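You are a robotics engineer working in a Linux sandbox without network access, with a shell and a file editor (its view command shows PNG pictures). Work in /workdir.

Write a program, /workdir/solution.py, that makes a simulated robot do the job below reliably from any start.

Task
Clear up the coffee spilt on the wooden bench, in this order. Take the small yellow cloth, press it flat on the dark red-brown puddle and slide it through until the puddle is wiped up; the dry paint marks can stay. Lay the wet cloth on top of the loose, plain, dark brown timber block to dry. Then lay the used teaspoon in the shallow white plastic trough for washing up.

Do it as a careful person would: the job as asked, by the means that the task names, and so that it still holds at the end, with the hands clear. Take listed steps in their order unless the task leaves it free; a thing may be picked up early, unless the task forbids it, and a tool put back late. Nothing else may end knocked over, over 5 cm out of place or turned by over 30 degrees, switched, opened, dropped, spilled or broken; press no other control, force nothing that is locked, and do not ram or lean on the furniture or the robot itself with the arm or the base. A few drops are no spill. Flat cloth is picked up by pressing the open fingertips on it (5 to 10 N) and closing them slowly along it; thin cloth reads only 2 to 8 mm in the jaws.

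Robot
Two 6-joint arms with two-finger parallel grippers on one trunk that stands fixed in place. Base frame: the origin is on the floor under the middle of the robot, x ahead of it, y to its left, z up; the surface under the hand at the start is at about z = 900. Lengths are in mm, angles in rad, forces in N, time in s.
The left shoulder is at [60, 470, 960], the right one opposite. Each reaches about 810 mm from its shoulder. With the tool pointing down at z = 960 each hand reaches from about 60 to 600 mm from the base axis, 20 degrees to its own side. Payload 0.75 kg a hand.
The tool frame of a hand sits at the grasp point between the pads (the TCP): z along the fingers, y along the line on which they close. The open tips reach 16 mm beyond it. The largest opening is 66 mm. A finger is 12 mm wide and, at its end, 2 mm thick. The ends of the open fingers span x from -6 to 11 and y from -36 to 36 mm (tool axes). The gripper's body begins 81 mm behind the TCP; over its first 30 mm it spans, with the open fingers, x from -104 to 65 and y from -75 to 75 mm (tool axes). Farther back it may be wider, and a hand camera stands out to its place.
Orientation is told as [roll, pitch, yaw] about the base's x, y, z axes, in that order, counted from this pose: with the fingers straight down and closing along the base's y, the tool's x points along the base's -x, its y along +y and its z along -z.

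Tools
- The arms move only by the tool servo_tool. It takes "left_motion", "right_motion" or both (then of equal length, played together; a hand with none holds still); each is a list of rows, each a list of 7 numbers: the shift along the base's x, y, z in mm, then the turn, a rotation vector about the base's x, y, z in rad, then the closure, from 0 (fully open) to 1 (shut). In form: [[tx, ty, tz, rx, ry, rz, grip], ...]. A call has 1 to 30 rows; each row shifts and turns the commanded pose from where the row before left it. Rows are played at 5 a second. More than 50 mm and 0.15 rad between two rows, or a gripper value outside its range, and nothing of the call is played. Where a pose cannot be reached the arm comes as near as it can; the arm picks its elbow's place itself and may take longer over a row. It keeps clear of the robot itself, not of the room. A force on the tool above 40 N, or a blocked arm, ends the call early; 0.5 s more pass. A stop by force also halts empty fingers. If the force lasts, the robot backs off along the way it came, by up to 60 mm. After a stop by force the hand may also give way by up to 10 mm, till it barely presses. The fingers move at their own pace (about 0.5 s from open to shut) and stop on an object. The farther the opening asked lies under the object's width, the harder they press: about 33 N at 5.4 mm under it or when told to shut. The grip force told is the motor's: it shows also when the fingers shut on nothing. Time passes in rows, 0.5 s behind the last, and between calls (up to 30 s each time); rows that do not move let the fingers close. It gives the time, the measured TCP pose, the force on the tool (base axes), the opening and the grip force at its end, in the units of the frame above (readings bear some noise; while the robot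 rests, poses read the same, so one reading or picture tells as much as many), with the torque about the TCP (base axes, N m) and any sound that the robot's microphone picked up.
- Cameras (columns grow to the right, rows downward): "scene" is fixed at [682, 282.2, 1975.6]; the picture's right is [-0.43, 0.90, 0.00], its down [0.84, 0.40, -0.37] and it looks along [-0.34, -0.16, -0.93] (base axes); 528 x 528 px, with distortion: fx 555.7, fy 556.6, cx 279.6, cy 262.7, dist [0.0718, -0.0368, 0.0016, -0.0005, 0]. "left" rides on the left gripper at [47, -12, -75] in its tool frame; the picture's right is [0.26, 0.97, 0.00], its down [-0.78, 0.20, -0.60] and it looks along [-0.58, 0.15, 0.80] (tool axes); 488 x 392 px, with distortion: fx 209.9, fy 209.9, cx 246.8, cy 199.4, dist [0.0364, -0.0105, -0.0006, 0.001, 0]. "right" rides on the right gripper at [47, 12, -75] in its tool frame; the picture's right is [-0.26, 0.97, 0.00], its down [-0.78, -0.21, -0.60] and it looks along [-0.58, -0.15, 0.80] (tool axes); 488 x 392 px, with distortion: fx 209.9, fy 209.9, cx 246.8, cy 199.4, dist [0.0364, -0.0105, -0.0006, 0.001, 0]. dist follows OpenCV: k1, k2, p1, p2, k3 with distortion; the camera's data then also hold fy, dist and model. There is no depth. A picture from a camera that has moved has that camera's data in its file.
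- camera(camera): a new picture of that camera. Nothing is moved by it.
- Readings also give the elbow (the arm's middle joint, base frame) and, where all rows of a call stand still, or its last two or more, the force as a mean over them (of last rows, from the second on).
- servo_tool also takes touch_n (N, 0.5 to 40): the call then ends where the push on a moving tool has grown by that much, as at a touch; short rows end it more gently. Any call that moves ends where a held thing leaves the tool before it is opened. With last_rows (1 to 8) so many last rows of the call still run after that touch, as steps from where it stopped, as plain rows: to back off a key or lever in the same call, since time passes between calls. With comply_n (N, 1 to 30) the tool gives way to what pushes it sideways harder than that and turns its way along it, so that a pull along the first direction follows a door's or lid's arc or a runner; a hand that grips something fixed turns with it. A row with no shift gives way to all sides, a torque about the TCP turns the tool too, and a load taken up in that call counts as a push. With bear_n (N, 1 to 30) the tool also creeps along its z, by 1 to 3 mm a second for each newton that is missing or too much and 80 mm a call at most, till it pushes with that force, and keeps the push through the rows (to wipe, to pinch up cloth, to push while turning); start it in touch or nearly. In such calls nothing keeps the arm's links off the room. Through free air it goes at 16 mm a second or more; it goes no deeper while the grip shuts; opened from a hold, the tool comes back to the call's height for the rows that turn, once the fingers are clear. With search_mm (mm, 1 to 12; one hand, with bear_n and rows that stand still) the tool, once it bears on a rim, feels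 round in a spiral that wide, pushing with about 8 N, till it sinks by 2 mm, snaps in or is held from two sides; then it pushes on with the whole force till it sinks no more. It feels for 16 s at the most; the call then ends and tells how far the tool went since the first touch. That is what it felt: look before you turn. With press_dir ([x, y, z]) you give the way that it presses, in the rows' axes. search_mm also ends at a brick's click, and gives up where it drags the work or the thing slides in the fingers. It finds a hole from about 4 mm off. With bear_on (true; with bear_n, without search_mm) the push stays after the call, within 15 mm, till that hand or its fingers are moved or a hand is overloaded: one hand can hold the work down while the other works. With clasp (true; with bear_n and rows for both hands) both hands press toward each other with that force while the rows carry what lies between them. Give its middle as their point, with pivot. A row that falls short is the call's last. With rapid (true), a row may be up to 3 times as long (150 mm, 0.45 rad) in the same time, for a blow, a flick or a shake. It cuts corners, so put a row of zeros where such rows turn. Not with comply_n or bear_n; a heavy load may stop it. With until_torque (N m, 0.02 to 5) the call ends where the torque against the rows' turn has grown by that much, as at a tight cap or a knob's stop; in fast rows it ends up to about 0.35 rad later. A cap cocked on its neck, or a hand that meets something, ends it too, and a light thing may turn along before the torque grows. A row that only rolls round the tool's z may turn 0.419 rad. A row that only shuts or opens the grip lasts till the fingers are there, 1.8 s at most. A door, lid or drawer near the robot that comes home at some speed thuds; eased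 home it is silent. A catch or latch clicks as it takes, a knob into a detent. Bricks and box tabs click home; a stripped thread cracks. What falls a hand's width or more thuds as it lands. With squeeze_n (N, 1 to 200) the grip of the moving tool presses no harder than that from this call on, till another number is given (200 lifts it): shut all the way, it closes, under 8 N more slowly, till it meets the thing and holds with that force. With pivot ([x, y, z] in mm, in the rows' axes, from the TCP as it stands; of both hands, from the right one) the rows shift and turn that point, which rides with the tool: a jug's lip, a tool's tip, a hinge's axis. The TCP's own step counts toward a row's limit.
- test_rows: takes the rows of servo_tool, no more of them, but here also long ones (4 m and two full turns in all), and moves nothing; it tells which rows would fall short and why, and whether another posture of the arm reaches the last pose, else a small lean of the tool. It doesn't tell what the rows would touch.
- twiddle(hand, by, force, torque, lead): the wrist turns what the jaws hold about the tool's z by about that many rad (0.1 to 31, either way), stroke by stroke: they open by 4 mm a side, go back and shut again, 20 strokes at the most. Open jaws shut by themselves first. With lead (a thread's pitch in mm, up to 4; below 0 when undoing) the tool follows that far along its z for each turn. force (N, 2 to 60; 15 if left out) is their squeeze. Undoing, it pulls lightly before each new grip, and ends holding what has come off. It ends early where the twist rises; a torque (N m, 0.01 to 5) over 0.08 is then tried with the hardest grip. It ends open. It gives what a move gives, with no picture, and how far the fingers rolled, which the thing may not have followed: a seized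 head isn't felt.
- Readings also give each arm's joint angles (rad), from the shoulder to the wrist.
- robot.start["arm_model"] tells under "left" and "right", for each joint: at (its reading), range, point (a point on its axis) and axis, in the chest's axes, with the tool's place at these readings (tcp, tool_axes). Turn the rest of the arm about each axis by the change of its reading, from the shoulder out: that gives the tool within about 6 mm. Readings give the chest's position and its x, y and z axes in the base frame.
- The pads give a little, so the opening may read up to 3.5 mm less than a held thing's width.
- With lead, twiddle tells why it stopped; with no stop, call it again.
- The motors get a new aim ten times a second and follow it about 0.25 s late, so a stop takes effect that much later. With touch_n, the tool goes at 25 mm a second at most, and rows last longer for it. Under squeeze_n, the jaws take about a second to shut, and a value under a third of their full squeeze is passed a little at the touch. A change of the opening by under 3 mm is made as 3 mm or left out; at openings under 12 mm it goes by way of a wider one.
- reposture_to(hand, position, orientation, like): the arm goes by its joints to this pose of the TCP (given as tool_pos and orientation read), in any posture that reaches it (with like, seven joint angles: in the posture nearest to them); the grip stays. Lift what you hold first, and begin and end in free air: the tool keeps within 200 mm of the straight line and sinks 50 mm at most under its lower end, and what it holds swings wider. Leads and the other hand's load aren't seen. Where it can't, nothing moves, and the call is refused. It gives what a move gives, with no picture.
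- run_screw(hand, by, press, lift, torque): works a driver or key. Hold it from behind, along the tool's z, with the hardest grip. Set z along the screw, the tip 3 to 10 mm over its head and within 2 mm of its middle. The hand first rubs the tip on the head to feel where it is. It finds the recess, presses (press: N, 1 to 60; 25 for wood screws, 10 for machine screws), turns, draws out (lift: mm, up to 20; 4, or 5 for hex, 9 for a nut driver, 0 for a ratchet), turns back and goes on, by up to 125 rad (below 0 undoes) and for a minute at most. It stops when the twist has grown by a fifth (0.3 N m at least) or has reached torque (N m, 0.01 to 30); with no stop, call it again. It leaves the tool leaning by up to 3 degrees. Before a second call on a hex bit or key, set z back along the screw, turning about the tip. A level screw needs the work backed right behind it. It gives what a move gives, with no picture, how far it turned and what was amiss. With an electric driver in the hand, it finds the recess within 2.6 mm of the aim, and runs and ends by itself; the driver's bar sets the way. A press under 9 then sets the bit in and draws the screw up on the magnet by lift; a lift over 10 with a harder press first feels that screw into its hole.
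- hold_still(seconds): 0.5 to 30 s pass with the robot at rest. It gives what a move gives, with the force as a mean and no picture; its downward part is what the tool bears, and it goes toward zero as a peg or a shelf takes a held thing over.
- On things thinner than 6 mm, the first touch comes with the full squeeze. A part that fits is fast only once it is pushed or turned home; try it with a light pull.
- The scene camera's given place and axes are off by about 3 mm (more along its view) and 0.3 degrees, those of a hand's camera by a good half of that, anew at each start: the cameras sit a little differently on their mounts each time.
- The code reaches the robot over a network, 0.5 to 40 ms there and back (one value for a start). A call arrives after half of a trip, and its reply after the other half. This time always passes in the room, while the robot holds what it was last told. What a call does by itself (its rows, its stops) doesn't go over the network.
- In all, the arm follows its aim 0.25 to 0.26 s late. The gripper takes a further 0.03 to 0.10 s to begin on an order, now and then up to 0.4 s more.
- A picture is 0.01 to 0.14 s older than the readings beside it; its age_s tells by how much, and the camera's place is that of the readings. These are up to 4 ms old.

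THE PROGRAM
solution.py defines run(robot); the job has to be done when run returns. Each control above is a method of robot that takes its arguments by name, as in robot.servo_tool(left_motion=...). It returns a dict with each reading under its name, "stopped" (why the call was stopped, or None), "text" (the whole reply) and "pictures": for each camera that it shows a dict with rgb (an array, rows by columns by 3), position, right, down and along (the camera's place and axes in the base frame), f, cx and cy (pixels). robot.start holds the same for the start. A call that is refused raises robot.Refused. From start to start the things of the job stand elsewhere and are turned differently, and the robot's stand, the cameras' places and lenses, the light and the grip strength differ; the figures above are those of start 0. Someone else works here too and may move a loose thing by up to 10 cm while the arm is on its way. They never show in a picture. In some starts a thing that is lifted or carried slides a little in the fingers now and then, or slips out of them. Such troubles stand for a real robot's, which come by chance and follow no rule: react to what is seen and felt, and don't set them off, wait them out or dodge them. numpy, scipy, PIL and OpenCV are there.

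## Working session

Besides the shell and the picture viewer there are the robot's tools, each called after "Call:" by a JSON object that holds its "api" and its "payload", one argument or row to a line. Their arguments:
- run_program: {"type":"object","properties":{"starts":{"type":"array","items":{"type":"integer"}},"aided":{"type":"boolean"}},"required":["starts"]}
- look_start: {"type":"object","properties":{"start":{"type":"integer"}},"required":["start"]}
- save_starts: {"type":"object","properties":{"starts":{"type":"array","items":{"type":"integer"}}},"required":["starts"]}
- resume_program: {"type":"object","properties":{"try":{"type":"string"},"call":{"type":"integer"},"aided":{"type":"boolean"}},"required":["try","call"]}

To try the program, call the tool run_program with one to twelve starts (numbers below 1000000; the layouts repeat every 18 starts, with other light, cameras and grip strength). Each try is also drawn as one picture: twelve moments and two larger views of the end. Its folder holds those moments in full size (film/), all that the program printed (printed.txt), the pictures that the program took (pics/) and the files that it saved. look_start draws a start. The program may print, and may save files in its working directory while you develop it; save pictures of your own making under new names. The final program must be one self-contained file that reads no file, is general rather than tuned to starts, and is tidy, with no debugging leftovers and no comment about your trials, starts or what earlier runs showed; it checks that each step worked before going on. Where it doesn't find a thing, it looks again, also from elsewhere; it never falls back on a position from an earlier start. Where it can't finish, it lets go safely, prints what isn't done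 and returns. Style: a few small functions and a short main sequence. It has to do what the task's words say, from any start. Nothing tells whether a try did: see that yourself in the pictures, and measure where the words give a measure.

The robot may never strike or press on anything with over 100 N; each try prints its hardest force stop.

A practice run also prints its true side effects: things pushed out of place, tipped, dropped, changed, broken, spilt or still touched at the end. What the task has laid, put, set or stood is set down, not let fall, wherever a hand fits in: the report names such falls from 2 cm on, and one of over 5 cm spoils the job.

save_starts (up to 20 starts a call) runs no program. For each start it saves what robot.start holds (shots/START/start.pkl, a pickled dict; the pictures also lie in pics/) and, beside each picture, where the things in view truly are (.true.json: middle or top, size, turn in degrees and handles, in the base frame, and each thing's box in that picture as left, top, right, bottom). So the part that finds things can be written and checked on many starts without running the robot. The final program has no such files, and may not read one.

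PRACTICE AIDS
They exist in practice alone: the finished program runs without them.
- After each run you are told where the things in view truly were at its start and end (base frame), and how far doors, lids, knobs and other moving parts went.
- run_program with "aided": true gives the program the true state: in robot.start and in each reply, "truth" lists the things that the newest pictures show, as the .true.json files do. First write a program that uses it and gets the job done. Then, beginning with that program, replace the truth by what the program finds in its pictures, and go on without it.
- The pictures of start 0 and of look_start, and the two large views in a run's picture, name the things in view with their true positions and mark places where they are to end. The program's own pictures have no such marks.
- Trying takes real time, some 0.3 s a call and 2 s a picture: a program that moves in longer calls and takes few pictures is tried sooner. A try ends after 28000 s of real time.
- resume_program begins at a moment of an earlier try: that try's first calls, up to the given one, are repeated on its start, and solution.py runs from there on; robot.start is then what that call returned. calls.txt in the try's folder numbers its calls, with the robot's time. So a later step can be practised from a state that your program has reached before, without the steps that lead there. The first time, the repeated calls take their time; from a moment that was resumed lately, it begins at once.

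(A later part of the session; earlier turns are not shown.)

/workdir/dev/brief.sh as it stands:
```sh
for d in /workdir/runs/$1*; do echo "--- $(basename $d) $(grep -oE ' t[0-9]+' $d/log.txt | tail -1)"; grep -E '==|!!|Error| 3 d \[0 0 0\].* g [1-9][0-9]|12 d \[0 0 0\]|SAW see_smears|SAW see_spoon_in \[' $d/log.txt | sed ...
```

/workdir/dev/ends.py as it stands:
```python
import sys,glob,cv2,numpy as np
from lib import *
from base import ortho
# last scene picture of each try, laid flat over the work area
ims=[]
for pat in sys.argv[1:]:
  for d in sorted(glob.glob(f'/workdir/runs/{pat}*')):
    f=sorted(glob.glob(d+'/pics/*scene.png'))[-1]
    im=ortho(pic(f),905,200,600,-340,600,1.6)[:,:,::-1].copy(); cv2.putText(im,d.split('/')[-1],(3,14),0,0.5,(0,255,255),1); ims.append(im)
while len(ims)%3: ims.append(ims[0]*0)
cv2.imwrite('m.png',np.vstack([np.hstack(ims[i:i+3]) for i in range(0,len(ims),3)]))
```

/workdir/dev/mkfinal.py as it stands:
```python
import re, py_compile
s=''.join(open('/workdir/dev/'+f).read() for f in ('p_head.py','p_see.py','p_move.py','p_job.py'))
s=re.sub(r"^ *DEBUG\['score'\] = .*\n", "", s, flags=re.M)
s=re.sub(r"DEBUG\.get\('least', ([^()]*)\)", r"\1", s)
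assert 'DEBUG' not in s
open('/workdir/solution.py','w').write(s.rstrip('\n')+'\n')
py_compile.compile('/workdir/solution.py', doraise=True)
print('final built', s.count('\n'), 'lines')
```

Call:
{"api": "run_program", "payload": {
  "starts": [17,35,19,21,26,30,20,28,32],
  "aided": true
}}

```text
start 17: the program ran to its end; ended at 229 s after 112 calls; force stops 0; side effects: none; picture: runs/029_start17/film.png
truly, at the start (base frame, mm): tack cloth middle [721.0, 222.0, 902.0], its own corners [[766.0, 264.0, 901.0], [762.0, 266.0, 902.0], [762.0, 263.0, 903.0], [765.0, 262.0, 904.0]], 28% lying open; dark timber offcut middle [342.0, 439.0, 922.0], turned -67.0 degrees; teaspoon middle [267.0, 148.0, 907.0], turned -87.0 degrees; paste trough top [390.0, -59.0, 904.0], turned -99.0 degrees
truly, at the end (base frame, mm): tack cloth middle [344.0, 448.0, 951.0], its own corners [[358.0, 442.0, 950.0], [382.0, 474.0, 935.0], [382.0, 472.0, 939.0], [388.0, 468.0, 941.0]], 21% lying open; dark timber offcut middle [342.0, 439.0, 922.0], turned -67.0 degrees; teaspoon middle [381.0, -71.0, 911.0], turned -98.0 degrees; paste trough top [390.0, -59.0, 904.0], turned -99.0 degrees; cordless heat gun middle [579.0, 830.0, 932.0], turned 90.0 degrees; tool battery middle [701.0, 775.0, 932.0], turned 90.0 degrees
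truly, parts that move: left brass screw slides from 0 (shut) to 25 (open) mm: 0 at the start, 0 to 0 on the way, 0 at the end; second brass screw slides from 0 (shut) to 25 (open) mm: 0 at the start, 0 to 0 on the way, 0 at the end; third brass screw slides from 0 (shut) to 25 (open) mm: 0 at the start, 0 to 0 on the way, 0 at the end; green cordless driver chuck turns from 0 (shut) to 360 (open) degrees: 0 at the start, 0 to 0 on the way, 0 at the end; battery release latch turns from 0 (shut) to 13 (open) degrees: -0 at the start, -0 to -0 on the way, -0 at the end; green cordless driver trigger slides from 0 (shut) to 9 (open) mm: -0 at the start, -0 to -0 on the way, -0 at the end; battery release latch turns from 0 (shut) to 13 (open) degrees: -0 at the start, -0 to -0 on the way, -0 at the end; battery release latch turns from 0 (shut) to 13 (open) degrees: -0 at the start, -0 to -0 on the way, -0 at the end

start 35: the program ran to its end; ended at 234 s after 115 calls; force stops 0; side effects: none; picture: runs/029_start35/film.png
truly, at the start (base frame, mm): tack cloth middle [721.0, 222.0, 902.0], its own corners [[766.0, 264.0, 901.0], [762.0, 266.0, 902.0], [762.0, 263.0, 903.0], [765.0, 262.0, 904.0]], 28% lying open; dark timber offcut middle [342.0, 439.0, 922.0], turned -67.0 degrees; teaspoon middle [267.0, 148.0, 907.0], turned -87.0 degrees; paste trough top [390.0, -59.0, 904.0], turned -99.0 degrees; green cordless driver chuck middle [540.0, 75.0, 932.0], turned to 0.0 degrees (shut 0.0, open 360.0)
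truly, at the end (base frame, mm): tack cloth middle [336.0, 450.0, 954.0], its own corners [[373.0, 454.0, 946.0], [377.0, 479.0, 946.0], [377.0, 476.0, 948.0], [381.0, 469.0, 949.0]], 20% lying open; dark timber offcut middle [342.0, 439.0, 922.0], turned -67.0 degrees; teaspoon middle [380.0, -70.0, 911.0], turned -100.0 degrees; paste trough top [390.0, -59.0, 904.0], turned -99.0 degrees; cordless heat gun middle [579.0, 830.0, 932.0], turned 90.0 degrees; cordless heat gun trigger middle [570.0, 790.0, 932.0], slid to -0.0 (shut 0.0, open 9.0); paint tin lid middle [560.0, 1035.0, 1010.0], turned -90.0 degrees; tool battery middle [701.0, 775.0, 932.0], turned 90.0 degrees
truly, parts that move: green cordless driver chuck turns from 0 (shut) to 360 (open) degrees: 0 at the start, 0 to 0 on the way, 0 at the end; cordless heat gun trigger slides from 0 (shut) to 9 (open) mm: -0 at the start, -0 to -0 on the way, -0 at the end; second brass screw slides from 0 (shut) to 25 (open) mm: 0 at the start, 0 to 0 on the way, 0 at the end; left brass screw slides from 0 (shut) to 25 (open) mm: 0 at the start, 0 to 0 on the way, 0 at the end; third brass screw slides from 0 (shut) to 25 (open) mm: 0 at the start, 0 to 0 on the way, 0 at the end; battery release latch turns from 0 (shut) to 13 (open) degrees: -0 at the start, -0 to -0 on the way, -0 at the end; green cordless driver trigger slides from 0 (shut) to 9 (open) mm: -0 at the start, -0 to -0 on the way, -0 at the end; green cordless driver direction switch turns from -12 (shut) to 12 (open) degrees: -12 at the start, -12 to -12 on the way, -12 at the end

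start 19: the program ran to its end; ended at 337 s after 162 calls; force stops 0; side effects: none; picture: runs/029_start19/film.png
truly, at the start (base frame, mm): tack cloth middle [721.0, 172.0, 902.0], its own corners [[766.0, 214.0, 901.0], [762.0, 216.0, 902.0], [762.0, 213.0, 903.0], [765.0, 212.0, 904.0]], 28% lying open; dark timber offcut middle [273.0, 330.0, 922.0], turned -95.0 degrees; teaspoon middle [292.0, 136.0, 907.0], turned 106.0 degrees; paste trough top [366.0, -94.0, 904.0], turned -165.0 degrees; green cordless driver chuck middle [540.0, 25.0, 932.0], turned to 0.0 degrees (shut 0.0, open 360.0); paste trough middle [366.0, -94.0, 925.0], turned -165.0 degrees
truly, at the end (base frame, mm): tack cloth middle [271.0, 341.0, 954.0], its own corners [[267.0, 338.0, 946.0], [273.0, 345.0, 946.0], [282.0, 344.0, 946.0], [287.0, 340.0, 945.0]], 19% lying open; dark timber offcut middle [273.0, 330.0, 922.0], turned -95.0 degrees; teaspoon middle [364.0, -101.0, 911.0], turned 14.0 degrees; paste trough top [365.0, -95.0, 904.0], turned -165.0 degrees; work glove middle [670.0, -880.0, 938.0]; work glove middle [680.0, -824.0, 923.0]
truly, parts that move: green cordless driver chuck turns from 0 (shut) to 360 (open) degrees: 0 at the start, 0 to 0 on the way, 0 at the end; left brass screw slides from 0 (shut) to 25 (open) mm: 0 at the start, 0 to 0 on the way, 0 at the end; second brass screw slides from 0 (shut) to 25 (open) mm: 0 at the start, 0 to 0 on the way, 0 at the end; third brass screw slides from 0 (shut) to 25 (open) mm: 0 at the start, 0 to 0 on the way, 0 at the end; battery release latch turns from 0 (shut) to 13 (open) degrees: -0 at the start, -0 to -0 on the way, -0 at the end; green cordless driver trigger slides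 from 0 (shut) to 9 (open) mm: -0 at the start, -0 to -0 on the way, -0 at the end; cordless heat gun trigger slides from 0 (shut) to 9 (open) mm: -0 at the start, -0 to -0 on the way, -0 at the end; battery release latch turns from 0 (shut) to 13 (open) degrees: -0 at the start, -0 to -0 on the way, -0 at the end

start 21: the program ran to its end; ended at 358 s after 178 calls; force stops 0; side effects: none; picture: runs/029_start21/film.png
truly, at the start (base frame, mm): tack cloth middle [721.0, 172.0, 902.0], its own corners [[766.0, 214.0, 901.0], [762.0, 216.0, 902.0], [762.0, 213.0, 903.0], [765.0, 212.0, 904.0]], 28% lying open; dark timber offcut middle [421.0, 456.0, 922.0], turned -57.0 degrees; teaspoon middle [292.0, 176.0, 907.0], turned 115.0 degrees; paste trough top [285.0, -128.0, 904.0], turned -84.0 degrees; paste trough middle [285.0, -128.0, 925.0], turned -84.0 degrees; green cordless driver chuck middle [540.0, 25.0, 932.0], turned to 0.0 degrees (shut 0.0, open 360.0)
truly, at the end (base frame, mm): tack cloth middle [416.0, 462.0, 952.0], its own corners [[438.0, 456.0, 946.0], [446.0, 486.0, 946.0], [459.0, 487.0, 946.0], [462.0, 486.0, 949.0]], 22% lying open; dark timber offcut middle [421.0, 456.0, 922.0], turned -57.0 degrees; teaspoon middle [280.0, -151.0, 911.0], turned 98.0 degrees; paste trough top [285.0, -127.0, 904.0], turned -84.0 degrees; cordless heat gun middle [579.0, 780.0, 932.0], turned 90.0 degrees; tool battery middle [701.0, 725.0, 932.0], turned 90.0 degrees; work glove middle [680.0, -824.0, 923.0]; work glove middle [670.0, -880.0, 938.0]
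truly, parts that move: green cordless driver chuck turns from 0 (shut) to 360 (open) degrees: 0 at the start, 0 to 0 on the way, 0 at the end; cordless heat gun trigger slides from 0 (shut) to 9 (open) mm: -0 at the start, -0 to -0 on the way, -0 at the end; left brass screw slides from 0 (shut) to 25 (open) mm: 0 at the start, 0 to 0 on the way, 0 at the end; second brass screw slides from 0 (shut) to 25 (open) mm: 0 at the start, 0 to 0 on the way, 0 at the end; third brass screw slides from 0 (shut) to 25 (open) mm: 0 at the start, 0 to 0 on the way, 0 at the end; battery release latch turns from 0 (shut) to 13 (open) degrees: -0 at the start, -0 to -0 on the way, -0 at the end; green cordless driver trigger slides from 0 (shut) to 9 (open) mm: -0 at the start, -0 to -0 on the way, -0 at the end; green cordless driver direction switch turns from -12 (shut) to 12 (open) degrees: -12 at the start, -12 to -12 on the way, -12 at the end

start 26: the program ran to its end; ended at 306 s after 147 calls; force stops 0; side effects: none; picture: runs/029_start26/film.png
truly, at the start (base frame, mm): tack cloth middle [721.0, 121.0, 902.0], its own corners [[766.0, 164.0, 901.0], [762.0, 165.0, 902.0], [762.0, 163.0, 903.0], [765.0, 161.0, 904.0]], 28% lying open; dark timber offcut middle [287.0, 285.0, 922.0], turned -161.0 degrees; teaspoon middle [275.0, 83.0, 907.0], turned -11.0 degrees; paste trough top [348.0, -79.0, 904.0], turned 84.0 degrees; paste trough middle [348.0, -79.0, 925.0], turned 84.0 degrees; green cordless driver chuck middle [540.0, -26.0, 932.0], turned to 0.0 degrees (shut 0.0, open 360.0); green cordless driver middle [604.0, -128.0, 932.0], turned 90.0 degrees; green cordless driver trigger middle [595.0, -120.0, 932.0], slid to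 -0.0 (shut 0.0, open 9.0)
truly, at the end (base frame, mm): tack cloth middle [279.0, 271.0, 953.0], its own corners [[271.0, 282.0, 945.0], [267.0, 292.0, 945.0], [263.0, 285.0, 946.0], [277.0, 294.0, 945.0]], 19% lying open; dark timber offcut middle [287.0, 285.0, 922.0], turned -161.0 degrees; teaspoon middle [355.0, -81.0, 911.0], turned -84.0 degrees; paste trough top [359.0, -84.0, 904.0], turned 80.0 degrees
truly, parts that move: green cordless driver chuck turns from 0 (shut) to 360 (open) degrees: 0 at the start, 0 to 0 on the way, 0 at the end; green cordless driver trigger slides from 0 (shut) to 9 (open) mm: -0 at the start, -0 to -0 on the way, -0 at the end; second brass screw slides from 0 (shut) to 25 (open) mm: 0 at the start, 0 to 0 on the way, 0 at the end; left brass screw slides from 0 (shut) to 25 (open) mm: 0 at the start, 0 to 0 on the way, 0 at the end; third brass screw slides from 0 (shut) to 25 (open) mm: 0 at the start, 0 to 0 on the way, 0 at the end; rusty screw slides from 0 (shut) to 25 (open) mm: 25 at the start, 25 to 25 on the way, 25 at the end; battery release latch turns from 0 (shut) to 13 (open) degrees: -0 at the start, -0 to -0 on the way, -0 at the end; green cordless driver direction switch turns from -12 (shut) to 12 (open) degrees: -12 at the start, -12 to -12 on the way, -12 at the end

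start 30: the program ran to its end; ended at 298 s after 139 calls; force stops 0; side effects: none; picture: runs/029_start30/film.png
truly, at the start (base frame, mm): tack cloth middle [721.0, 222.0, 902.0], its own corners [[766.0, 264.0, 901.0], [762.0, 266.0, 902.0], [762.0, 263.0, 903.0], [765.0, 262.0, 904.0]], 28% lying open; dark timber offcut middle [356.0, 397.0, 922.0], turned -121.0 degrees; teaspoon middle [281.0, 189.0, 907.0], turned -173.0 degrees; paste trough top [351.0, -132.0, 904.0], turned -25.0 degrees; paste trough middle [351.0, -132.0, 925.0], turned -25.0 degrees; green cordless driver chuck middle [540.0, 75.0, 932.0], turned to 0.0 degrees (shut 0.0, open 360.0)
truly, at the end (base frame, mm): tack cloth middle [358.0, 394.0, 956.0], its own corners [[338.0, 392.0, 946.0], [340.0, 380.0, 946.0], [327.0, 384.0, 946.0], [347.0, 393.0, 949.0]], 16% lying open; dark timber offcut middle [356.0, 397.0, 922.0], turned -121.0 degrees; teaspoon middle [337.0, -135.0, 911.0], turned -4.0 degrees; paste trough top [351.0, -134.0, 904.0], turned -25.0 degrees; cordless heat gun middle [579.0, 830.0, 932.0], turned 90.0 degrees; cordless heat gun trigger middle [570.0, 790.0, 932.0], slid to -0.0 (shut 0.0, open 9.0); work glove middle [670.0, -830.0, 938.0]; paint tin lid middle [560.0, 1035.0, 1010.0], turned -90.0 degrees; tool battery middle [701.0, 775.0, 932.0], turned 90.0 degrees
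truly, parts that move: green cordless driver chuck turns from 0 (shut) to 360 (open) degrees: 0 at the start, 0 to 0 on the way, 0 at the end; cordless heat gun trigger slides from 0 (shut) to 9 (open) mm: -0 at the start, -0 to -0 on the way, -0 at the end; left brass screw slides from 0 (shut) to 25 (open) mm: 0 at the start, 0 to 0 on the way, 0 at the end; second brass screw slides from 0 (shut) to 25 (open) mm: 0 at the start, 0 to 0 on the way, 0 at the end; third brass screw slides from 0 (shut) to 25 (open) mm: 0 at the start, 0 to 0 on the way, 0 at the end; battery release latch turns from 0 (shut) to 13 (open) degrees: -0 at the start, -0 to -0 on the way, -0 at the end; green cordless driver trigger slides from 0 (shut) to 9 (open) mm: -0 at the start, -0 to -0 on the way, -0 at the end; green cordless driver direction switch turns from -12 (shut) to 12 (open) degrees: -12 at the start, -12 to -12 on the way, -12 at the end

start 20: the program ran to its end; ended at 487 s after 229 calls; force stops 0; side effects: none; picture: runs/029_start20/film.png
truly, at the start (base frame, mm): tack cloth middle [721.0, 172.0, 902.0], its own corners [[766.0, 214.0, 901.0], [762.0, 216.0, 902.0], [762.0, 213.0, 903.0], [765.0, 212.0, 904.0]], 28% lying open; dark timber offcut middle [356.0, 473.0, 922.0], turned 120.0 degrees; teaspoon middle [274.0, 135.0, 907.0], turned 171.0 degrees; paste trough top [331.0, -68.0, 904.0], turned 170.0 degrees; cordless heat gun middle [579.0, 780.0, 932.0], turned 90.0 degrees; green cordless driver chuck middle [540.0, 25.0, 932.0], turned to 0.0 degrees (shut 0.0, open 360.0); cordless heat gun trigger middle [570.0, 740.0, 932.0], slid to -0.0 (shut 0.0, open 9.0)
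truly, at the end (base frame, mm): tack cloth middle [360.0, 473.0, 952.0], its own corners [[358.0, 472.0, 946.0], [373.0, 486.0, 946.0], [371.0, 484.0, 945.0], [379.0, 485.0, 945.0]], 21% lying open; dark timber offcut middle [356.0, 473.0, 922.0], turned 120.0 degrees; teaspoon middle [313.0, -69.0, 911.0], turned -11.0 degrees; paste trough top [331.0, -68.0, 904.0], turned 170.0 degrees; cordless heat gun middle [579.0, 780.0, 932.0], turned 90.0 degrees; cordless heat gun trigger middle [570.0, 740.0, 932.0], slid to -0.0 (shut 0.0, open 9.0); tool battery middle [701.0, 725.0, 932.0], turned 90.0 degrees; work glove middle [670.0, -880.0, 938.0]
truly, parts that move: green cordless driver chuck turns from 0 (shut) to 360 (open) degrees: 0 at the start, 0 to 0 on the way, 0 at the end; cordless heat gun trigger slides from 0 (shut) to 9 (open) mm: -0 at the start, -0 to -0 on the way, -0 at the end; left brass screw slides from 0 (shut) to 25 (open) mm: 0 at the start, 0 to 0 on the way, 0 at the end; second brass screw slides from 0 (shut) to 25 (open) mm: 0 at the start, 0 to 0 on the way, 0 at the end; third brass screw slides from 0 (shut) to 25 (open) mm: 0 at the start, 0 to 0 on the way, 0 at the end; battery release latch turns from 0 (shut) to 13 (open) degrees: -0 at the start, -0 to -0 on the way, -0 at the end; green cordless driver trigger slides from 0 (shut) to 9 (open) mm: -0 at the start, -0 to -0 on the way, -0 at the end; green cordless driver direction switch turns from -12 (shut) to 12 (open) degrees: -12 at the start, -12 to -12 on the way, -12 at the end

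start 28: the program ran to its end; ended at 298 s after 146 calls; force stops 0; side effects: none; picture: runs/029_start28/film.png
truly, at the start (base frame, mm): tack cloth middle [721.0, 122.0, 902.0], its own corners [[766.0, 164.0, 901.0], [762.0, 166.0, 902.0], [762.0, 163.0, 903.0], [765.0, 162.0, 904.0]], 28% lying open; dark timber offcut middle [498.0, 351.0, 922.0], turned 90.0 degrees; teaspoon middle [269.0, 110.0, 907.0], turned -25.0 degrees; paste trough top [288.0, -193.0, 904.0], turned 80.0 degrees; paste trough middle [288.0, -193.0, 925.0], turned 80.0 degrees; green cordless driver chuck middle [540.0, -25.0, 932.0], turned to 0.0 degrees (shut 0.0, open 360.0)
truly, at the end (base frame, mm): tack cloth middle [494.0, 348.0, 957.0], its own corners [[508.0, 353.0, 945.0], [511.0, 353.0, 946.0], [531.0, 367.0, 946.0], [517.0, 352.0, 947.0]], 18% lying open; dark timber offcut middle [498.0, 351.0, 922.0], turned 90.0 degrees; teaspoon middle [286.0, -196.0, 911.0], turned -98.0 degrees; paste trough top [288.0, -193.0, 904.0], turned 80.0 degrees; cordless heat gun middle [579.0, 730.0, 932.0], turned 90.0 degrees; cordless heat gun trigger middle [570.0, 690.0, 932.0], slid to -0.0 (shut 0.0, open 9.0); tool battery middle [701.0, 675.0, 932.0], turned 90.0 degrees
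truly, parts that move: green cordless driver chuck turns from 0 (shut) to 360 (open) degrees: 0 at the start, 0 to 0 on the way, 0 at the end; cordless heat gun trigger slides from 0 (shut) to 9 (open) mm: -0 at the start, -0 to -0 on the way, -0 at the end; left brass screw slides from 0 (shut) to 25 (open) mm: 0 at the start, 0 to 0 on the way, 0 at the end; second brass screw slides from 0 (shut) to 25 (open) mm: 0 at the start, 0 to 0 on the way, 0 at the end; third brass screw slides from 0 (shut) to 25 (open) mm: 0 at the start, 0 to 0 on the way, 0 at the end; battery release latch turns from 0 (shut) to 13 (open) degrees: -0 at the start, -0 to -0 on the way, -0 at the end; green cordless driver trigger slides from 0 (shut) to 9 (open) mm: -0 at the start, -0 to -0 on the way, -0 at the end; green cordless driver direction switch turns from -12 (shut) to 12 (open) degrees: -12 at the start, -12 to -12 on the way, -12 at the end

start 32: the program ran to its end; ended at 243 s after 117 calls; force stops 0; side effects: none; picture: runs/029_start32/film.png
truly, at the start (base frame, mm): tack cloth middle [721.0, 122.0, 902.0], its own corners [[766.0, 164.0, 901.0], [762.0, 166.0, 902.0], [762.0, 163.0, 903.0], [765.0, 162.0, 904.0]], 28% lying open; dark timber offcut middle [428.0, 338.0, 922.0], turned 66.0 degrees; teaspoon middle [272.0, 12.0, 907.0], turned 4.0 degrees; paste trough top [345.0, -194.0, 904.0], turned -167.0 degrees; paste trough middle [345.0, -194.0, 925.0], turned -167.0 degrees; green cordless driver chuck middle [540.0, -25.0, 932.0], turned to 0.0 degrees (shut 0.0, open 360.0); green cordless driver middle [604.0, -128.0, 932.0], turned 90.0 degrees; green cordless driver trigger middle [595.0, -120.0, 932.0], slid to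 -0.0 (shut 0.0, open 9.0)
truly, at the end (base frame, mm): tack cloth middle [432.0, 340.0, 954.0], its own corners [[432.0, 334.0, 946.0], [422.0, 342.0, 945.0], [394.0, 341.0, 946.0], [397.0, 350.0, 945.0]], 19% lying open; dark timber offcut middle [428.0, 338.0, 922.0], turned 66.0 degrees; teaspoon middle [327.0, -203.0, 911.0], turned 31.0 degrees; paste trough top [345.0, -194.0, 904.0], turned -167.0 degrees; cordless heat gun middle [579.0, 730.0, 932.0], turned 90.0 degrees; paint tin lid middle [560.0, 935.0, 1010.0], turned -90.0 degrees; sage paint tin middle [560.0, 935.0, 953.0], turned -90.0 degrees
truly, parts that move: green cordless driver chuck turns from 0 (shut) to 360 (open) degrees: 0 at the start, 0 to 0 on the way, 0 at the end; green cordless driver trigger slides from 0 (shut) to 9 (open) mm: -0 at the start, -0 to -0 on the way, -0 at the end; cordless heat gun trigger slides from 0 (shut) to 9 (open) mm: -0 at the start, -0 to -0 on the way, -0 at the end; left brass screw slides from 0 (shut) to 25 (open) mm: 0 at the start, 0 to 0 on the way, 0 at the end; second brass screw slides from 0 (shut) to 25 (open) mm: 0 at the start, 0 to 0 on the way, 0 at the end; third brass screw slides from 0 (shut) to 25 (open) mm: 0 at the start, 0 to 0 on the way, 0 at the end; battery release latch turns from 0 (shut) to 13 (open) degrees: -0 at the start, -0 to -0 on the way, -0 at the end; battery release latch turns from 0 (shut) to 13 (open) degrees: -0 at the start, -0 to -0 on the way, -0 at the end
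```

```bash
cd /workdir/dev; sh brief.sh 029; python3 ends.py 029; grep -E 'TRUE trough|==|-> ' ../runs/029_start26/log.txt | grep -B14 -A3 'TRUE trough' | tail -42 | cut -c1-140
```

```text
--- 029_start17  t228
take_cloth;l lean-35 w=3.4;wipe;smears None 0.00;lay_cloth;take_spoon;close;r lean-31 w=5.3;lay_spoon;spoon_in [386. -70.] 0.43;
--- 029_start19  t336
take_cloth;l lean-38 w=4.3;wipe;smears None 0.00;lay_cloth;take_spoon;close;l lean-1 w=4.7;!! UPSET stopped in row 2 (left hand): the held thing left the tool; the command;take_spoon;close;r lean-15 w=5.4;lay_spoon;spoon_in [ 356. -104.] 0.45;
--- 029_start20  t486
take_cloth;l lean-47 w=4.3;wipe;smears None 0.00;lay_cloth;take_spoon;close;l lean-1 w=5.3;lay_spoon;take_spoon;!! UPSET the spoon has been lost from view;take_spoon;close;l lean1 w=4.7;!! UPSET stopped in row 5 (left hand): the held thing left the tool; the command;take_spoon;close;l lean1 w=4.3;lay_spoon;take_spoon;close;r lean-30 w=4.0;lay_spoon;spoon_in [300. -70.] 0.55;
--- 029_start21  t357
take_cloth;l lean-42 w=4.8;wipe;smears None 0.00;lay_cloth;take_spoon;close;l lean-1 w=0.0;lay_spoon;take_spoon;close;l lean-1 w=4.8;lay_spoon;take_spoon;close;r lean-19 w=4.0;lay_spoon;spoon_in [ 288. -168.] 0.48;
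--- 029_start26  t304
take_cloth;l lean-52 w=3.2;wipe;smears None 0.00;lay_cloth;take_spoon;close;l lean-1 w=0.0;lay_spoon;take_spoon;close;r lean-1 w=0.3;lay_spoon;spoon_in [354. -86.] 0.30;
--- 029_start28  t296
take_cloth;l lean-49 w=4.5;wipe;smears None 0.00;lay_cloth;take_spoon;close;l lean-1 w=3.8;lay_spoon;take_spoon;close;r lean-10 w=4.7;lay_spoon;spoon_in [ 278. -192.] 0.33;
--- 029_start30  t297
take_cloth;l lean-45 w=6.0;wipe;smears None 0.00;lay_cloth;take_spoon;close;l lean0 w=4.8;lay_spoon;take_spoon;close;r lean-17 w=1.2;lay_spoon;spoon_in [ 350. -134.] 0.41;
--- 029_start32  t242
take_cloth;l lean-51 w=3.4;wipe;smears None 0.00;lay_cloth;take_spoon;close;r lean0 w=0.0;lay_spoon;spoon_in [ 344. -206.] 0.40;
--- 029_start35  t233
take_cloth;l lean-33 w=3.5;wipe;smears None 0.00;lay_cloth;take_spoon;close;r lean-30 w=5.1;lay_spoon;spoon_in [370. -96.] 0.36;
      TRUE trough [348, -79] 84.0 
1 l t4 17 d [ 46 485   9] -> [ 327  695 1124] [-1  0 40] F [-10  -8 -11] w 65.9 g 0.1 
2 r t9 22 d [  47 -635   36] -> [ 325 -696 1125] [  1   0 -40] F [-10  10 -14] w 65.9 g 0.1 
== take_cloth
--
98 l t207 13 d [-43 -50   0] -> [ 261   39 1013] [ -3  -2 -94] F [-10  19  -8] w 0.0 g 28.3 
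99 l t207 1 d [ -2  -3 -18] -> [262  35 997] [  0  -1 -95] F [ 2 -4  6] w 0.0 g 28.5 
100 l t208 3 d [ -2   1 -32] -> [259  36 963] [  0  -1 -94] F [ 3 -6  5] w 0.0 g 28.5 
101 l t212 16 d [0 0 0] -> [259  35 917] [  0  -1 -94] F [ 2 -1  6] w 0.0 g 28.2 bear_n=5 
102 l t216 16 d [0 0 0] -> [259  35 902] [  1  -1 -94] F [ 1 -2 10] w 0.0 g 28.6 bear_n=5 
103 l t220 16 d [0 0 0] -> [259  35 902] [  1  -1 -94] F [-1  3  9] w 0.0 g 29.1 bear_n=5 
104 l t221 6 d [0 0 0] -> [259  35 902] [  1  -1 -94] F [-2  7  5] w 0.0 g 28.9 bear_n=1 
105 l t222 1 d [0 0 4] -> [259  35 902] [  1  -1 -94] F [-1  3  3] w 0.0 g 29.3 
106 l t223 1 d [0 0 4] -> [258  38 903] [  0   0 -94] F [-6 15 -3] w 0.0 g 28.5 
107 l t225 6 d [0 0 0] -> [258  38 903] [  0   0 -94] F [-6 14 -2] w 27.8 g 0.0 
108 l t226 6 d [ 0  0 80] -> [259  36 965] [ -1   1 -94] F [ 1 -1 -8] w 27.8 g 0.0 
109 l t227 2 d [-1  2 18] -> [258  37 984] [  0   0 -94] F [ 1 -1 -8] w 27.8 g 0.1 
110 l t228 2 d [ 0  0 26] -> [ 259   36 1016] [  0  -1 -94] F [-3  5 -7] w 27.8 g 0.1 
111 l t233 23 d [ 71 664 104] -> [ 326  695 1138] [ 1 -2 39] F [-10  -8 -12] w 27.8 g 0.0 
      TRUE trough [354, -82] 82.0 
== take_spoon
116 r t243 1 d [0 0 0] -> [ 326 -699 1124] [  1   0 -40] F [ 0 -1  0] w 65.9 g 0.0 
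117 r t248 24 d [ -74  703 -103] -> [ 254   -2 1021] [ 0 -9 67] F [ -9 -21 -10] w 65.9 g 0.0 
119 r t252 1 d [0 0 0] -> [ 254   -1 1021] [ 0 -9 68] F [ -9 -21  -9] w 32.0 g 0.0 
120 r t254 5 d [  7  17 -32] -> [259  14 988] [ 1  0 96] F [-11 -27 -10] w 32.0 g 0.1 
121 r t255 2 d [  2   0 -46] -> [262  14 940] [ 0  1 96] F [ 6 14  6] w 32.0 g 0.0 
== close_on_spoon
123 r t260 3 d [ -1  19 -21] -> [261  31 920] [ 0  0 92] F [ -8 -23  -4] w 32.0 g 0.2 
124 r t263 16 d [0 0 0] -> [261  34 900] [-1 -1 93] F [ 7 18 18] w 32.0 g 0.2 bear_n=5 
125 r t267 16 d [0 0 0] -> [261  34 900] [-1 -1 93] F [-2 -4  7] w 32.0 g 0.4 bear_n=5 
126 r t269 6 d [0 0 0] -> [261  34 900] [-1 -1 93] F [-3 -6  5] w 32.0 g 0.1 bear_n=1 
127 r t270 3 d [0 0 0] -> [257  34 900] [ 0 -1 92] F [ 1  6 11] w 0.3 g 33.1 
128 r t271 1 d [0 0 0] -> [257  34 900] [ 0 -1 92] F [ -6 -15   2] w 0.3 g 33.6 
129 r t273 7 d [43 -1 95] -> [298  32 983] [ 0  0 93] F [-4 -6  1] w 0.0 g 32.6 
130 r t275 7 d [  51 -199   12] -> [ 350 -164  987] [ 1  1 80] F [14 15  4] w 0.0 g 32.5 
      TRUE trough [359, -84] 80.0 
== lay_spoon
132 r t277 3 d [ 3 74  9] -> [ 352  -96 1005] [-1 -2 80] F [-13 -16  -8] w 0.0 g 32.4 
133 r t278 4 d [  2   7 -40] -> [356 -86 970] [ 0 -1 80] F [3 3 6] w 0.0 g 32.4 
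```

```bash
cd /workdir; python3 dev/mkfinal.py; wc -l solution.py; cat solution.py | head -400
```

```text
final built 770 lines
770 solution.py
"""Wipe up the coffee with the cloth, lay the cloth on the block, lay the spoon in the trough.

Lengths are in mm and angles in rad, in the robot's base frame; heights count from the bench.
"""
from collections import namedtuple
from contextlib import suppress

import cv2
import numpy as np
from scipy.spatial.transform import Rotation

BENCH_Z = 900.0
BENCH_FRONT_X = 220.0
BLOCK_SIZE = np.array([160.0, 70.0, 45.0])
TROUGH_SIZE = np.array([225.0, 150.0, 50.0])
SPOON_SIZE = np.array([140.0, 29.0, 14.0])
BOWL_OFFSET = 47.0

Thing = namedtuple("Thing", "xy yaw outline height", defaults=(None, 0.0))


class Upset(Exception):
    """This attempt at a step has gone wrong; another may work."""


class Stuck(Exception):
    """A step cannot be finished."""


def heading(yaw):
    return np.array([np.cos(yaw), np.sin(yaw)])


def wrap(angle, period=2 * np.pi):
    return (angle + period / 2) % period - period / 2


def distance(a, b):
    return np.linalg.norm(np.subtract(a, b), axis=-1)


def above(xy, height):
    return np.array([xy[0], xy[1], BENCH_Z + height])


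def own_axes(thing, xy):
    """Where xy lies along and across a thing, from its middle."""
    return (xy - thing.xy) @ np.array([heading(thing.yaw), heading(thing.yaw + np.pi / 2)]).T


def within(thing, size, xy):
    return (abs(own_axes(thing, xy)) <= size[:2] / 2).all(-1)


def footprints(*things):
    return np.vstack([np.empty((0, 2))] + [thing.outline for thing in things if thing])


def clearance(line, length, points):
    """How far a stretch of a line stays from the nearest of the points."""
    along, across = own_axes(line, points).T
    return np.hypot(np.maximum(abs(along) - length / 2, 0), across).min(initial=1000)


# ---------------------------------------------------------------- seeing

PIXEL = 2.0
GRID = np.mgrid[140:880:PIXEL, -480:800:PIXEL].transpose(1, 2, 0)
OFFSETS = np.mgrid[-150:151:PIXEL, -150:151:PIXEL].transpose(1, 2, 0)


def project(picture, points):
    """Pixels at which a camera sees the points; -1 for those far outside its view."""
    axes = np.array([picture["right"], picture["down"], picture["along"]])
    local = (points - np.asarray(picture["position"])) @ axes.T
    x, y = (local[..., i] / np.maximum(local[..., 2], 1.0) for i in (0, 1))
    k1, k2, p1, p2, k3 = picture.get("dist", np.zeros(5))
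    r2 = x * x + y * y
    gain = 1 + r2 * (k1 + r2 * (k2 + r2 * k3))
    u = (x * gain + 2 * p1 * x * y + p2 * (r2 + 2 * x * x)) * picture["f"] + picture["cx"]
    v = (y * gain + 2 * p2 * x * y + p1 * (r2 + 2 * y * y)) * picture.get("fy", picture["f"]) + picture["cy"]
    return np.where((r2 < 2.5)[..., None], np.stack([u, v], -1), -1).astype(np.float32)


def lay_flat(picture, height):
    """Log brightness, saturation and hue on a level plane over the bench; black where not well in view."""
    pixels = project(picture, np.dstack([GRID, np.full(GRID.shape[:2], BENCH_Z + height)]))
    *foot, level = picture["position"]
    pixels[distance(GRID, foot) > 4 * (level - BENCH_Z - height)] = -1
    smooth = cv2.GaussianBlur(picture["rgb"].astype(np.float32), (0, 0), 0.6)
    r, g, b = np.log(cv2.remap(smooth, pixels, None, cv2.INTER_LINEAR) + 4).transpose(2, 0, 1)
    return np.dstack([g, 0.47 * (r - g) + 0.88 * (g - b), 0.88 * (r - g) - 0.47 * (g - b)])


def wood_colour(colours, guess, leeway):
    alike = (abs(colours - guess) < leeway).all(-1)
    return np.median(colours[alike], axis=0) if area(alike) > 10000 else np.array(guess)


def ramp(values, none, full):
    return np.clip((values - none) / (full - none), 0, 1).astype(np.float32)


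def disc(diameter):
    size = int(diameter / PIXEL) | 1
    return cv2.getStructuringElement(cv2.MORPH_ELLIPSE, (size, size))


def morph(values, operation, diameter):
    return cv2.morphologyEx(values.astype(np.float32), operation, disc(diameter))


def grown(mask, by):
    return morph(mask, cv2.MORPH_DILATE, 2 * by) > 0


def area(mask):
    return mask.sum() * PIXEL ** 2


def patches(mask, least):
    """The connected patches of a mask that have the least area, the largest first."""
    _, labels, stats, _ = cv2.connectedComponentsWithStats(mask.astype(np.uint8))
    areas = stats[1:, cv2.CC_STAT_AREA] * PIXEL ** 2
    return [labels == i + 1 for i in np.argsort(-areas) if areas[i] >= least]


class Camera:
    def __init__(self, robot, name):
        self.robot, self.name = robot, name
        self.wood = wood_colour(lay_flat(robot.start["pictures"][name], 0), (4.6, 0.5, 0), (0.9, 0.25, 0.12))

    def look(self):
        return {**self.robot.camera(camera=self.name)["pictures"][self.name], "wood": self.wood}


class View:
    """A picture laid flat, with its colours told against the bench's own wood.

    That takes out light and colour cast: light is brighter than the wood, rich is more
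    saturated, and red is a hue towards red, away from yellow.
    """

    def __init__(self, picture, height=0.0):
        colours = lay_flat(picture, height)
        self.seen = colours[..., 0] > np.log(4.1)
        colours -= wood_colour(colours, picture["wood"], (0.7, 0.1, 0.05))
        self.light, self.rich, self.red = colours.transpose(2, 0, 1)
        self.wood = (self.light > -1.1) & (abs(self.rich - 0.13) < 0.25) & (abs(self.red) < 0.07)
        self.yellow = ((self.light > -1.1) & (self.rich > -0.06) & (self.red > -0.3)
                       & (self.red < -0.06 * np.maximum(1, 0.8 - self.light)))
        self.coffee = (self.light < -0.7) & (self.rich > 0.2) & (self.red > 0.18)
        self.hidden = self.yellow | (self.rich < -0.2) & (self.light + 3 * self.rich < -1.25)


def cover(likeness, shape):
    """The mean likeness under a shape, for each place of the shape."""
    return cv2.filter2D(likeness.astype(np.float32), -1, shape / shape.sum(), borderType=cv2.BORDER_CONSTANT)


def best_pose(rate, least, turn):
    """The pose that rates highest, if that is over the least; rate gives a map of scores and a footprint."""
    best = None
    for yaw in np.arange(0, turn, np.radians(4)):
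        score, footprint = rate(yaw, *own_axes(Thing(0, yaw), OFFSETS).transpose(2, 0, 1))
        cell = np.unravel_index(score.argmax(), score.shape)
        if score[cell] > least:
            best, least = Thing(GRID[cell], yaw, GRID[cell] + OFFSETS[footprint]), score[cell]
    return best


def see_box(picture, size, colour, expected):
    """A box's footprint has its colour both at the level of its top and at that of its foot.

    Given an expected pose, the box may be partly hidden by the hand or the cloth, and that
    pose settles what the picture leaves open.
    """
    top, foot = View(picture, size[2]), View(picture)
    likeness = colour(top) * ~top.hidden * np.maximum(colour(foot), foot.hidden | (foot.light < -0.6))
    shown = ~grown(top.hidden, 5) if expected else top.seen

    def share(fit, shape):
        return cover(fit * shown, shape) / (cover(shown, shape) + 0.04 if expected else 1)

    def rate(yaw, along, across):
        footprint = (abs(along) <= size[0] / 2) & (abs(across) <= size[1] / 2)
        score = share(likeness, footprint) + share(1 - likeness, grown(footprint, 11) & ~footprint) - 1
        if expected:
            score -= distance(GRID, expected.xy) / 1000 + abs(wrap(yaw - expected.yaw, np.pi)) / 5
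        return score, footprint

    return best_pose(rate, 0.25 if expected else 0.5, np.pi)


def see_block(picture, expected=None):
    def brown(view):
        red = cv2.GaussianBlur(view.red, (0, 0), 1)
        return (ramp(red + np.clip(view.rich, 0, 0.25) / 6, 0.035, 0.08) * ramp(red, 0.3, 0.2)
                * ramp(view.rich, -0.25, -0.15) * ramp(view.light, -1.5, -1.1))

    return see_box(picture, BLOCK_SIZE, brown, expected)


def see_trough(picture, expected=None):
    def white(view):
        return ramp(view.rich + 2 * view.red, -0.06, -0.16) * ramp(view.red, -0.16, -0.11)

    return see_box(picture, TROUGH_SIZE, white, expected)


def spoon_pose(slim, mirror, ground, trust, least):
    """Where a slim handle meets a mirroring bowl that has free ground round it."""
    def rate(_, along, across):
        bowl = np.hypot((along - BOWL_OFFSET) / 23, across / 14) <= 1
        handle = (abs(along + 24) <= 44) & (abs(across) <= 3.5)
        whole = bowl | handle
        contrasts = [np.maximum(cover(likeness, part) - cover(likeness, grown(part, 11) & ~whole), 0)
                     for likeness, part in ((slim, handle), (mirror, bowl))]
        free = ramp(cover(ground, grown(bowl, 16) & ~grown(whole, 5)), 0.3, 0.8)
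        return np.sqrt(contrasts[0] * contrasts[1]) * free * trust, whole

    return best_pose(rate, least, 2 * np.pi)


def behind(picture, box, size):
    """The part of the bench that a box stands on or hides."""
    *foot, level = picture["position"]
    return within(box, size, GRID) | within(box, size, GRID + (foot - GRID) * size[2] / (level - BENCH_Z))


def see_spoon(picture, trough=None, mistaken=(), expected=None):
    """The spoon is greyer than the wood round it; unlike a paint mark, it mirrors dark things too."""
    view = View(picture, SPOON_SIZE[2] / 2)
    covered = behind(picture, trough, TROUGH_SIZE) if trough else False
    shown = ~grown(~view.seen | covered, 5)
    grey = ramp(morph(view.rich, cv2.MORPH_BLACKHAT, 40), 0.06, 0.2) * ramp(view.red, -0.2, -0.12) * shown
    dark = ramp(morph(view.light, cv2.MORPH_BLACKHAT, 30), 0.15, 0.4) * ramp(view.light, 0.3, 0.0)
    streak = ramp(morph(view.light, cv2.MORPH_BLACKHAT, 14), 0.3, 0.7) * shown
    ground, trust = view.wood | covered, 0.7 ** sum(distance(GRID, xy) < 40 for xy in mistaken)
    if expected:
        ground |= distance(GRID, expected.xy + BOWL_OFFSET * heading(expected.yaw)) < 50
        trust *= distance(GRID, expected.xy) < 130
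    return spoon_pose(np.maximum(grey, streak), grey * morph(dark * grey, cv2.MORPH_DILATE, 18), ground, trust, 0.33)


def see_spoon_in(trough, picture):
    """In the middle of the trough, away from the creases along its walls, only the spoon is dark."""
    view = View(picture, SPOON_SIZE[2] * 0.75)
    dark = ramp(morph(view.light, cv2.MORPH_BLACKHAT, 40), 0.05, 0.35) * ~grown(~view.seen, 5)
    middle = within(trough, TROUGH_SIZE - (130, 90, 0), GRID)
    return spoon_pose(dark, dark, within(trough, TROUGH_SIZE, GRID), middle, 0.23)


def see_cloth(picture, block=None):
    """The cloth, on the block if a good part of it covers the block's top, else on the bench."""
    for height in (BLOCK_SIZE[2], 0.0) if block else (0.0,):
        yellow = View(picture, height + 6).yellow
        for patch in patches(morph(morph(yellow, cv2.MORPH_CLOSE, 6), cv2.MORPH_OPEN, 14), 1200)[:1]:
            outline = GRID[patch]
            if not height or within(block, BLOCK_SIZE, outline).mean() > 0.3:
                return Thing(outline.mean(0), 0.0, outline, height)


def see_cloth_close(picture, cloth, height):
    """Fit the cloth's known outline to the part of it that shows between the fingers."""
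    view = View(picture, height)
    evidence = (2 * ramp(view.red, -0.02, -0.06) - 1) * (view.light > -1.1) * view.seen
    footprint = np.zeros(OFFSETS.shape[:2], bool)
    cells = np.clip((cloth.outline - cloth.xy - OFFSETS[0, 0]) / PIXEL, 0, len(OFFSETS) - 1).astype(int)
    footprint[tuple(cells.T)] = True
    score = cover(evidence, footprint) - distance(GRID, cloth.xy) / 1000
    seen = best_pose(lambda *_: (score, footprint), 0.05, 0.01)
    return seen and seen._replace(height=cloth.height)


def see_puddle(picture):
    view = View(picture)
    for patch in patches(view.coffee, 300):
        if view.wood[grown(patch, 20) & ~grown(patch, 8)].mean() > 0.7:
            return Thing(GRID[patch].mean(0), 0.0, GRID[patch])


def see_smears(picture, puddle, things):
    """Coffee left near the puddle's place; a thin film shows only as small, dark, saturated spots."""
    view = View(picture)
    near = distance(GRID, puddle.xy) < 75
    near[near] = [distance(things, xy).min(initial=1000) > 20 for xy in GRID[near]]
    film = ((morph(view.light, cv2.MORPH_BLACKHAT, 30) > 0.3) & (morph(view.rich, cv2.MORPH_TOPHAT, 30) > 0.17)
            & (view.rich > np.median(view.rich[near]) + 0.1))
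    wet = near & (view.coffee | film)
    if area(wet) >= 25:
        return Thing(GRID[wet].mean(0), 0.0, GRID[wet])


# ---------------------------------------------------------------- moving

FINGERS_DOWN = np.diag([-1.0, 1.0, -1.0])
FINGERTIP = np.array([3.0, 0.0, 16.0])
FINGER_EDGES = np.array([[-6, 0, 17], [11, 0, 17], [-13, 18, -9], [25, 0, -40]])
WRIST = np.array([0.0, 0.0, -200.0])
WRIST_REACH = 586.0
MOST_LEAN = 0.85
OPENING = 66.0
CLEAR_HEIGHT = 65.0
DOWN = [0, 0, -1]


def tool_axes(angles):
    return Rotation.from_euler("xyz", angles).as_matrix() @ FINGERS_DOWN


def leaning(lean, yaw):
    """Tool angles with the fingers pointing down and, by the lean, ahead along the yaw."""
    return np.array([0.0, -lean, yaw])


class Arm:
    """One arm. Its poses are told by the fingertips' place and the tool's roll, pitch and yaw."""

    def __init__(self, robot, hand):
        self.robot, self.hand, self.camera = robot, hand, Camera(robot, hand)
        self.reading = robot.start
        self.shoulder = np.add(robot.start["chest position"], robot.start["arm_model"][hand]["point"][1])
        self.side = np.sign(self.shoulder[1])
        self.grip = 0.0
        self.holding, self.taken_from, self.least_width = False, None, 0.0

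    @property
    def angles(self):
        return np.array(self.reading[self.hand + "_orientation"], float)

    @property
    def tip(self):
        return self.reading[self.hand + "_tool_pos"] + tool_axes(self.angles) @ FINGERTIP

    @property
    def height(self):
        return self.tip[2] - BENCH_Z

    @property
    def width(self):
        return self.reading[self.hand + "_width"]

    def outward(self, xy):
        return np.arctan2(xy[1] - self.shoulder[1], xy[0] - self.shoulder[0])

    def facing(self, xy, axis):
        """Of the two ways along an axis, the one that leads away from the shoulder."""
        return self.outward(xy) + wrap(axis - self.outward(xy), np.pi)

    def reaches(self, tip, angles):
        return distance(tip + tool_axes(angles) @ (WRIST - FINGERTIP), self.shoulder) <= WRIST_REACH

    def least_lean(self, tip, yaw):
        return next((lean for lean in np.arange(0, MOST_LEAN, 0.02) if self.reaches(tip, leaning(lean, yaw))), np.inf)

    def finger_wedge(self, side):
        """The outline of one finger in the hand's pictures."""
        start = self.robot.start
        edges = (FINGER_EDGES + (0, self.width / 2, 0)) * (1, side, 1)
        points = start[self.hand + "_tool_pos"] + edges @ tool_axes(start[self.hand + "_orientation"]).T
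        pixels = project(start["pictures"][self.hand], points)
        pixels[2:] += 20 * (pixels[2:] - pixels[:2])
        return cv2.convexHull(pixels.astype(np.int32))

    def look(self):
        """A picture from the hand, black where the fingers and their load hide the view."""
        picture = self.camera.look()
        rgb = np.array(picture["rgb"], order="C")
        for side in (1, -1):
            cv2.fillConvexPoly(rgb, self.finger_wedge(side), (0, 0, 0))
        if self.holding:
            rgb[int(project(picture, self.tip)[1]):] = 0
        return {**picture, "rgb": rgb}

    def play(self, rows, **options):
        rows = np.array(rows, float)
        for first in range(0, len(rows), 30):
            self.reading = self.robot.servo_tool(**{self.hand + "_motion": rows[first:first + 30].tolist()}, **options)
            if self.holding and self.width < self.least_width:
                self.holding = False
                raise Upset("the fingers feel empty")
            if self.reading["stopped"]:
                raise Upset(self.reading["stopped"])

    def shift(self, by, step, **options):
        count = int(np.linalg.norm(by) / step) + 1
        self.play([[*np.divide(by, count), 0, 0, 0, self.grip]] * count, **options)

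    def glide(self, tip, angles, step):
        """One straight move, turning the way that keeps the wrist inside its range."""
        first, last = self.angles, np.array(angles, float)
        for pose, place in ((first, self.tip), (last, tip)):
            pose[2] = self.outward(place) + wrap(pose[2] - self.outward(place))
        count = int(max(distance(tip, self.tip) / step, distance(first, last) / 0.12)) + 1
        axes = [tool_axes(between) for between in np.linspace(first, last, count + 1)]
        self.play([[*((tip - self.tip) / count - (new - old) @ FINGERTIP),
                    *Rotation.from_matrix(new @ old.T).as_rotvec(), self.grip]
                   for old, new in zip(axes, axes[1:])])
```

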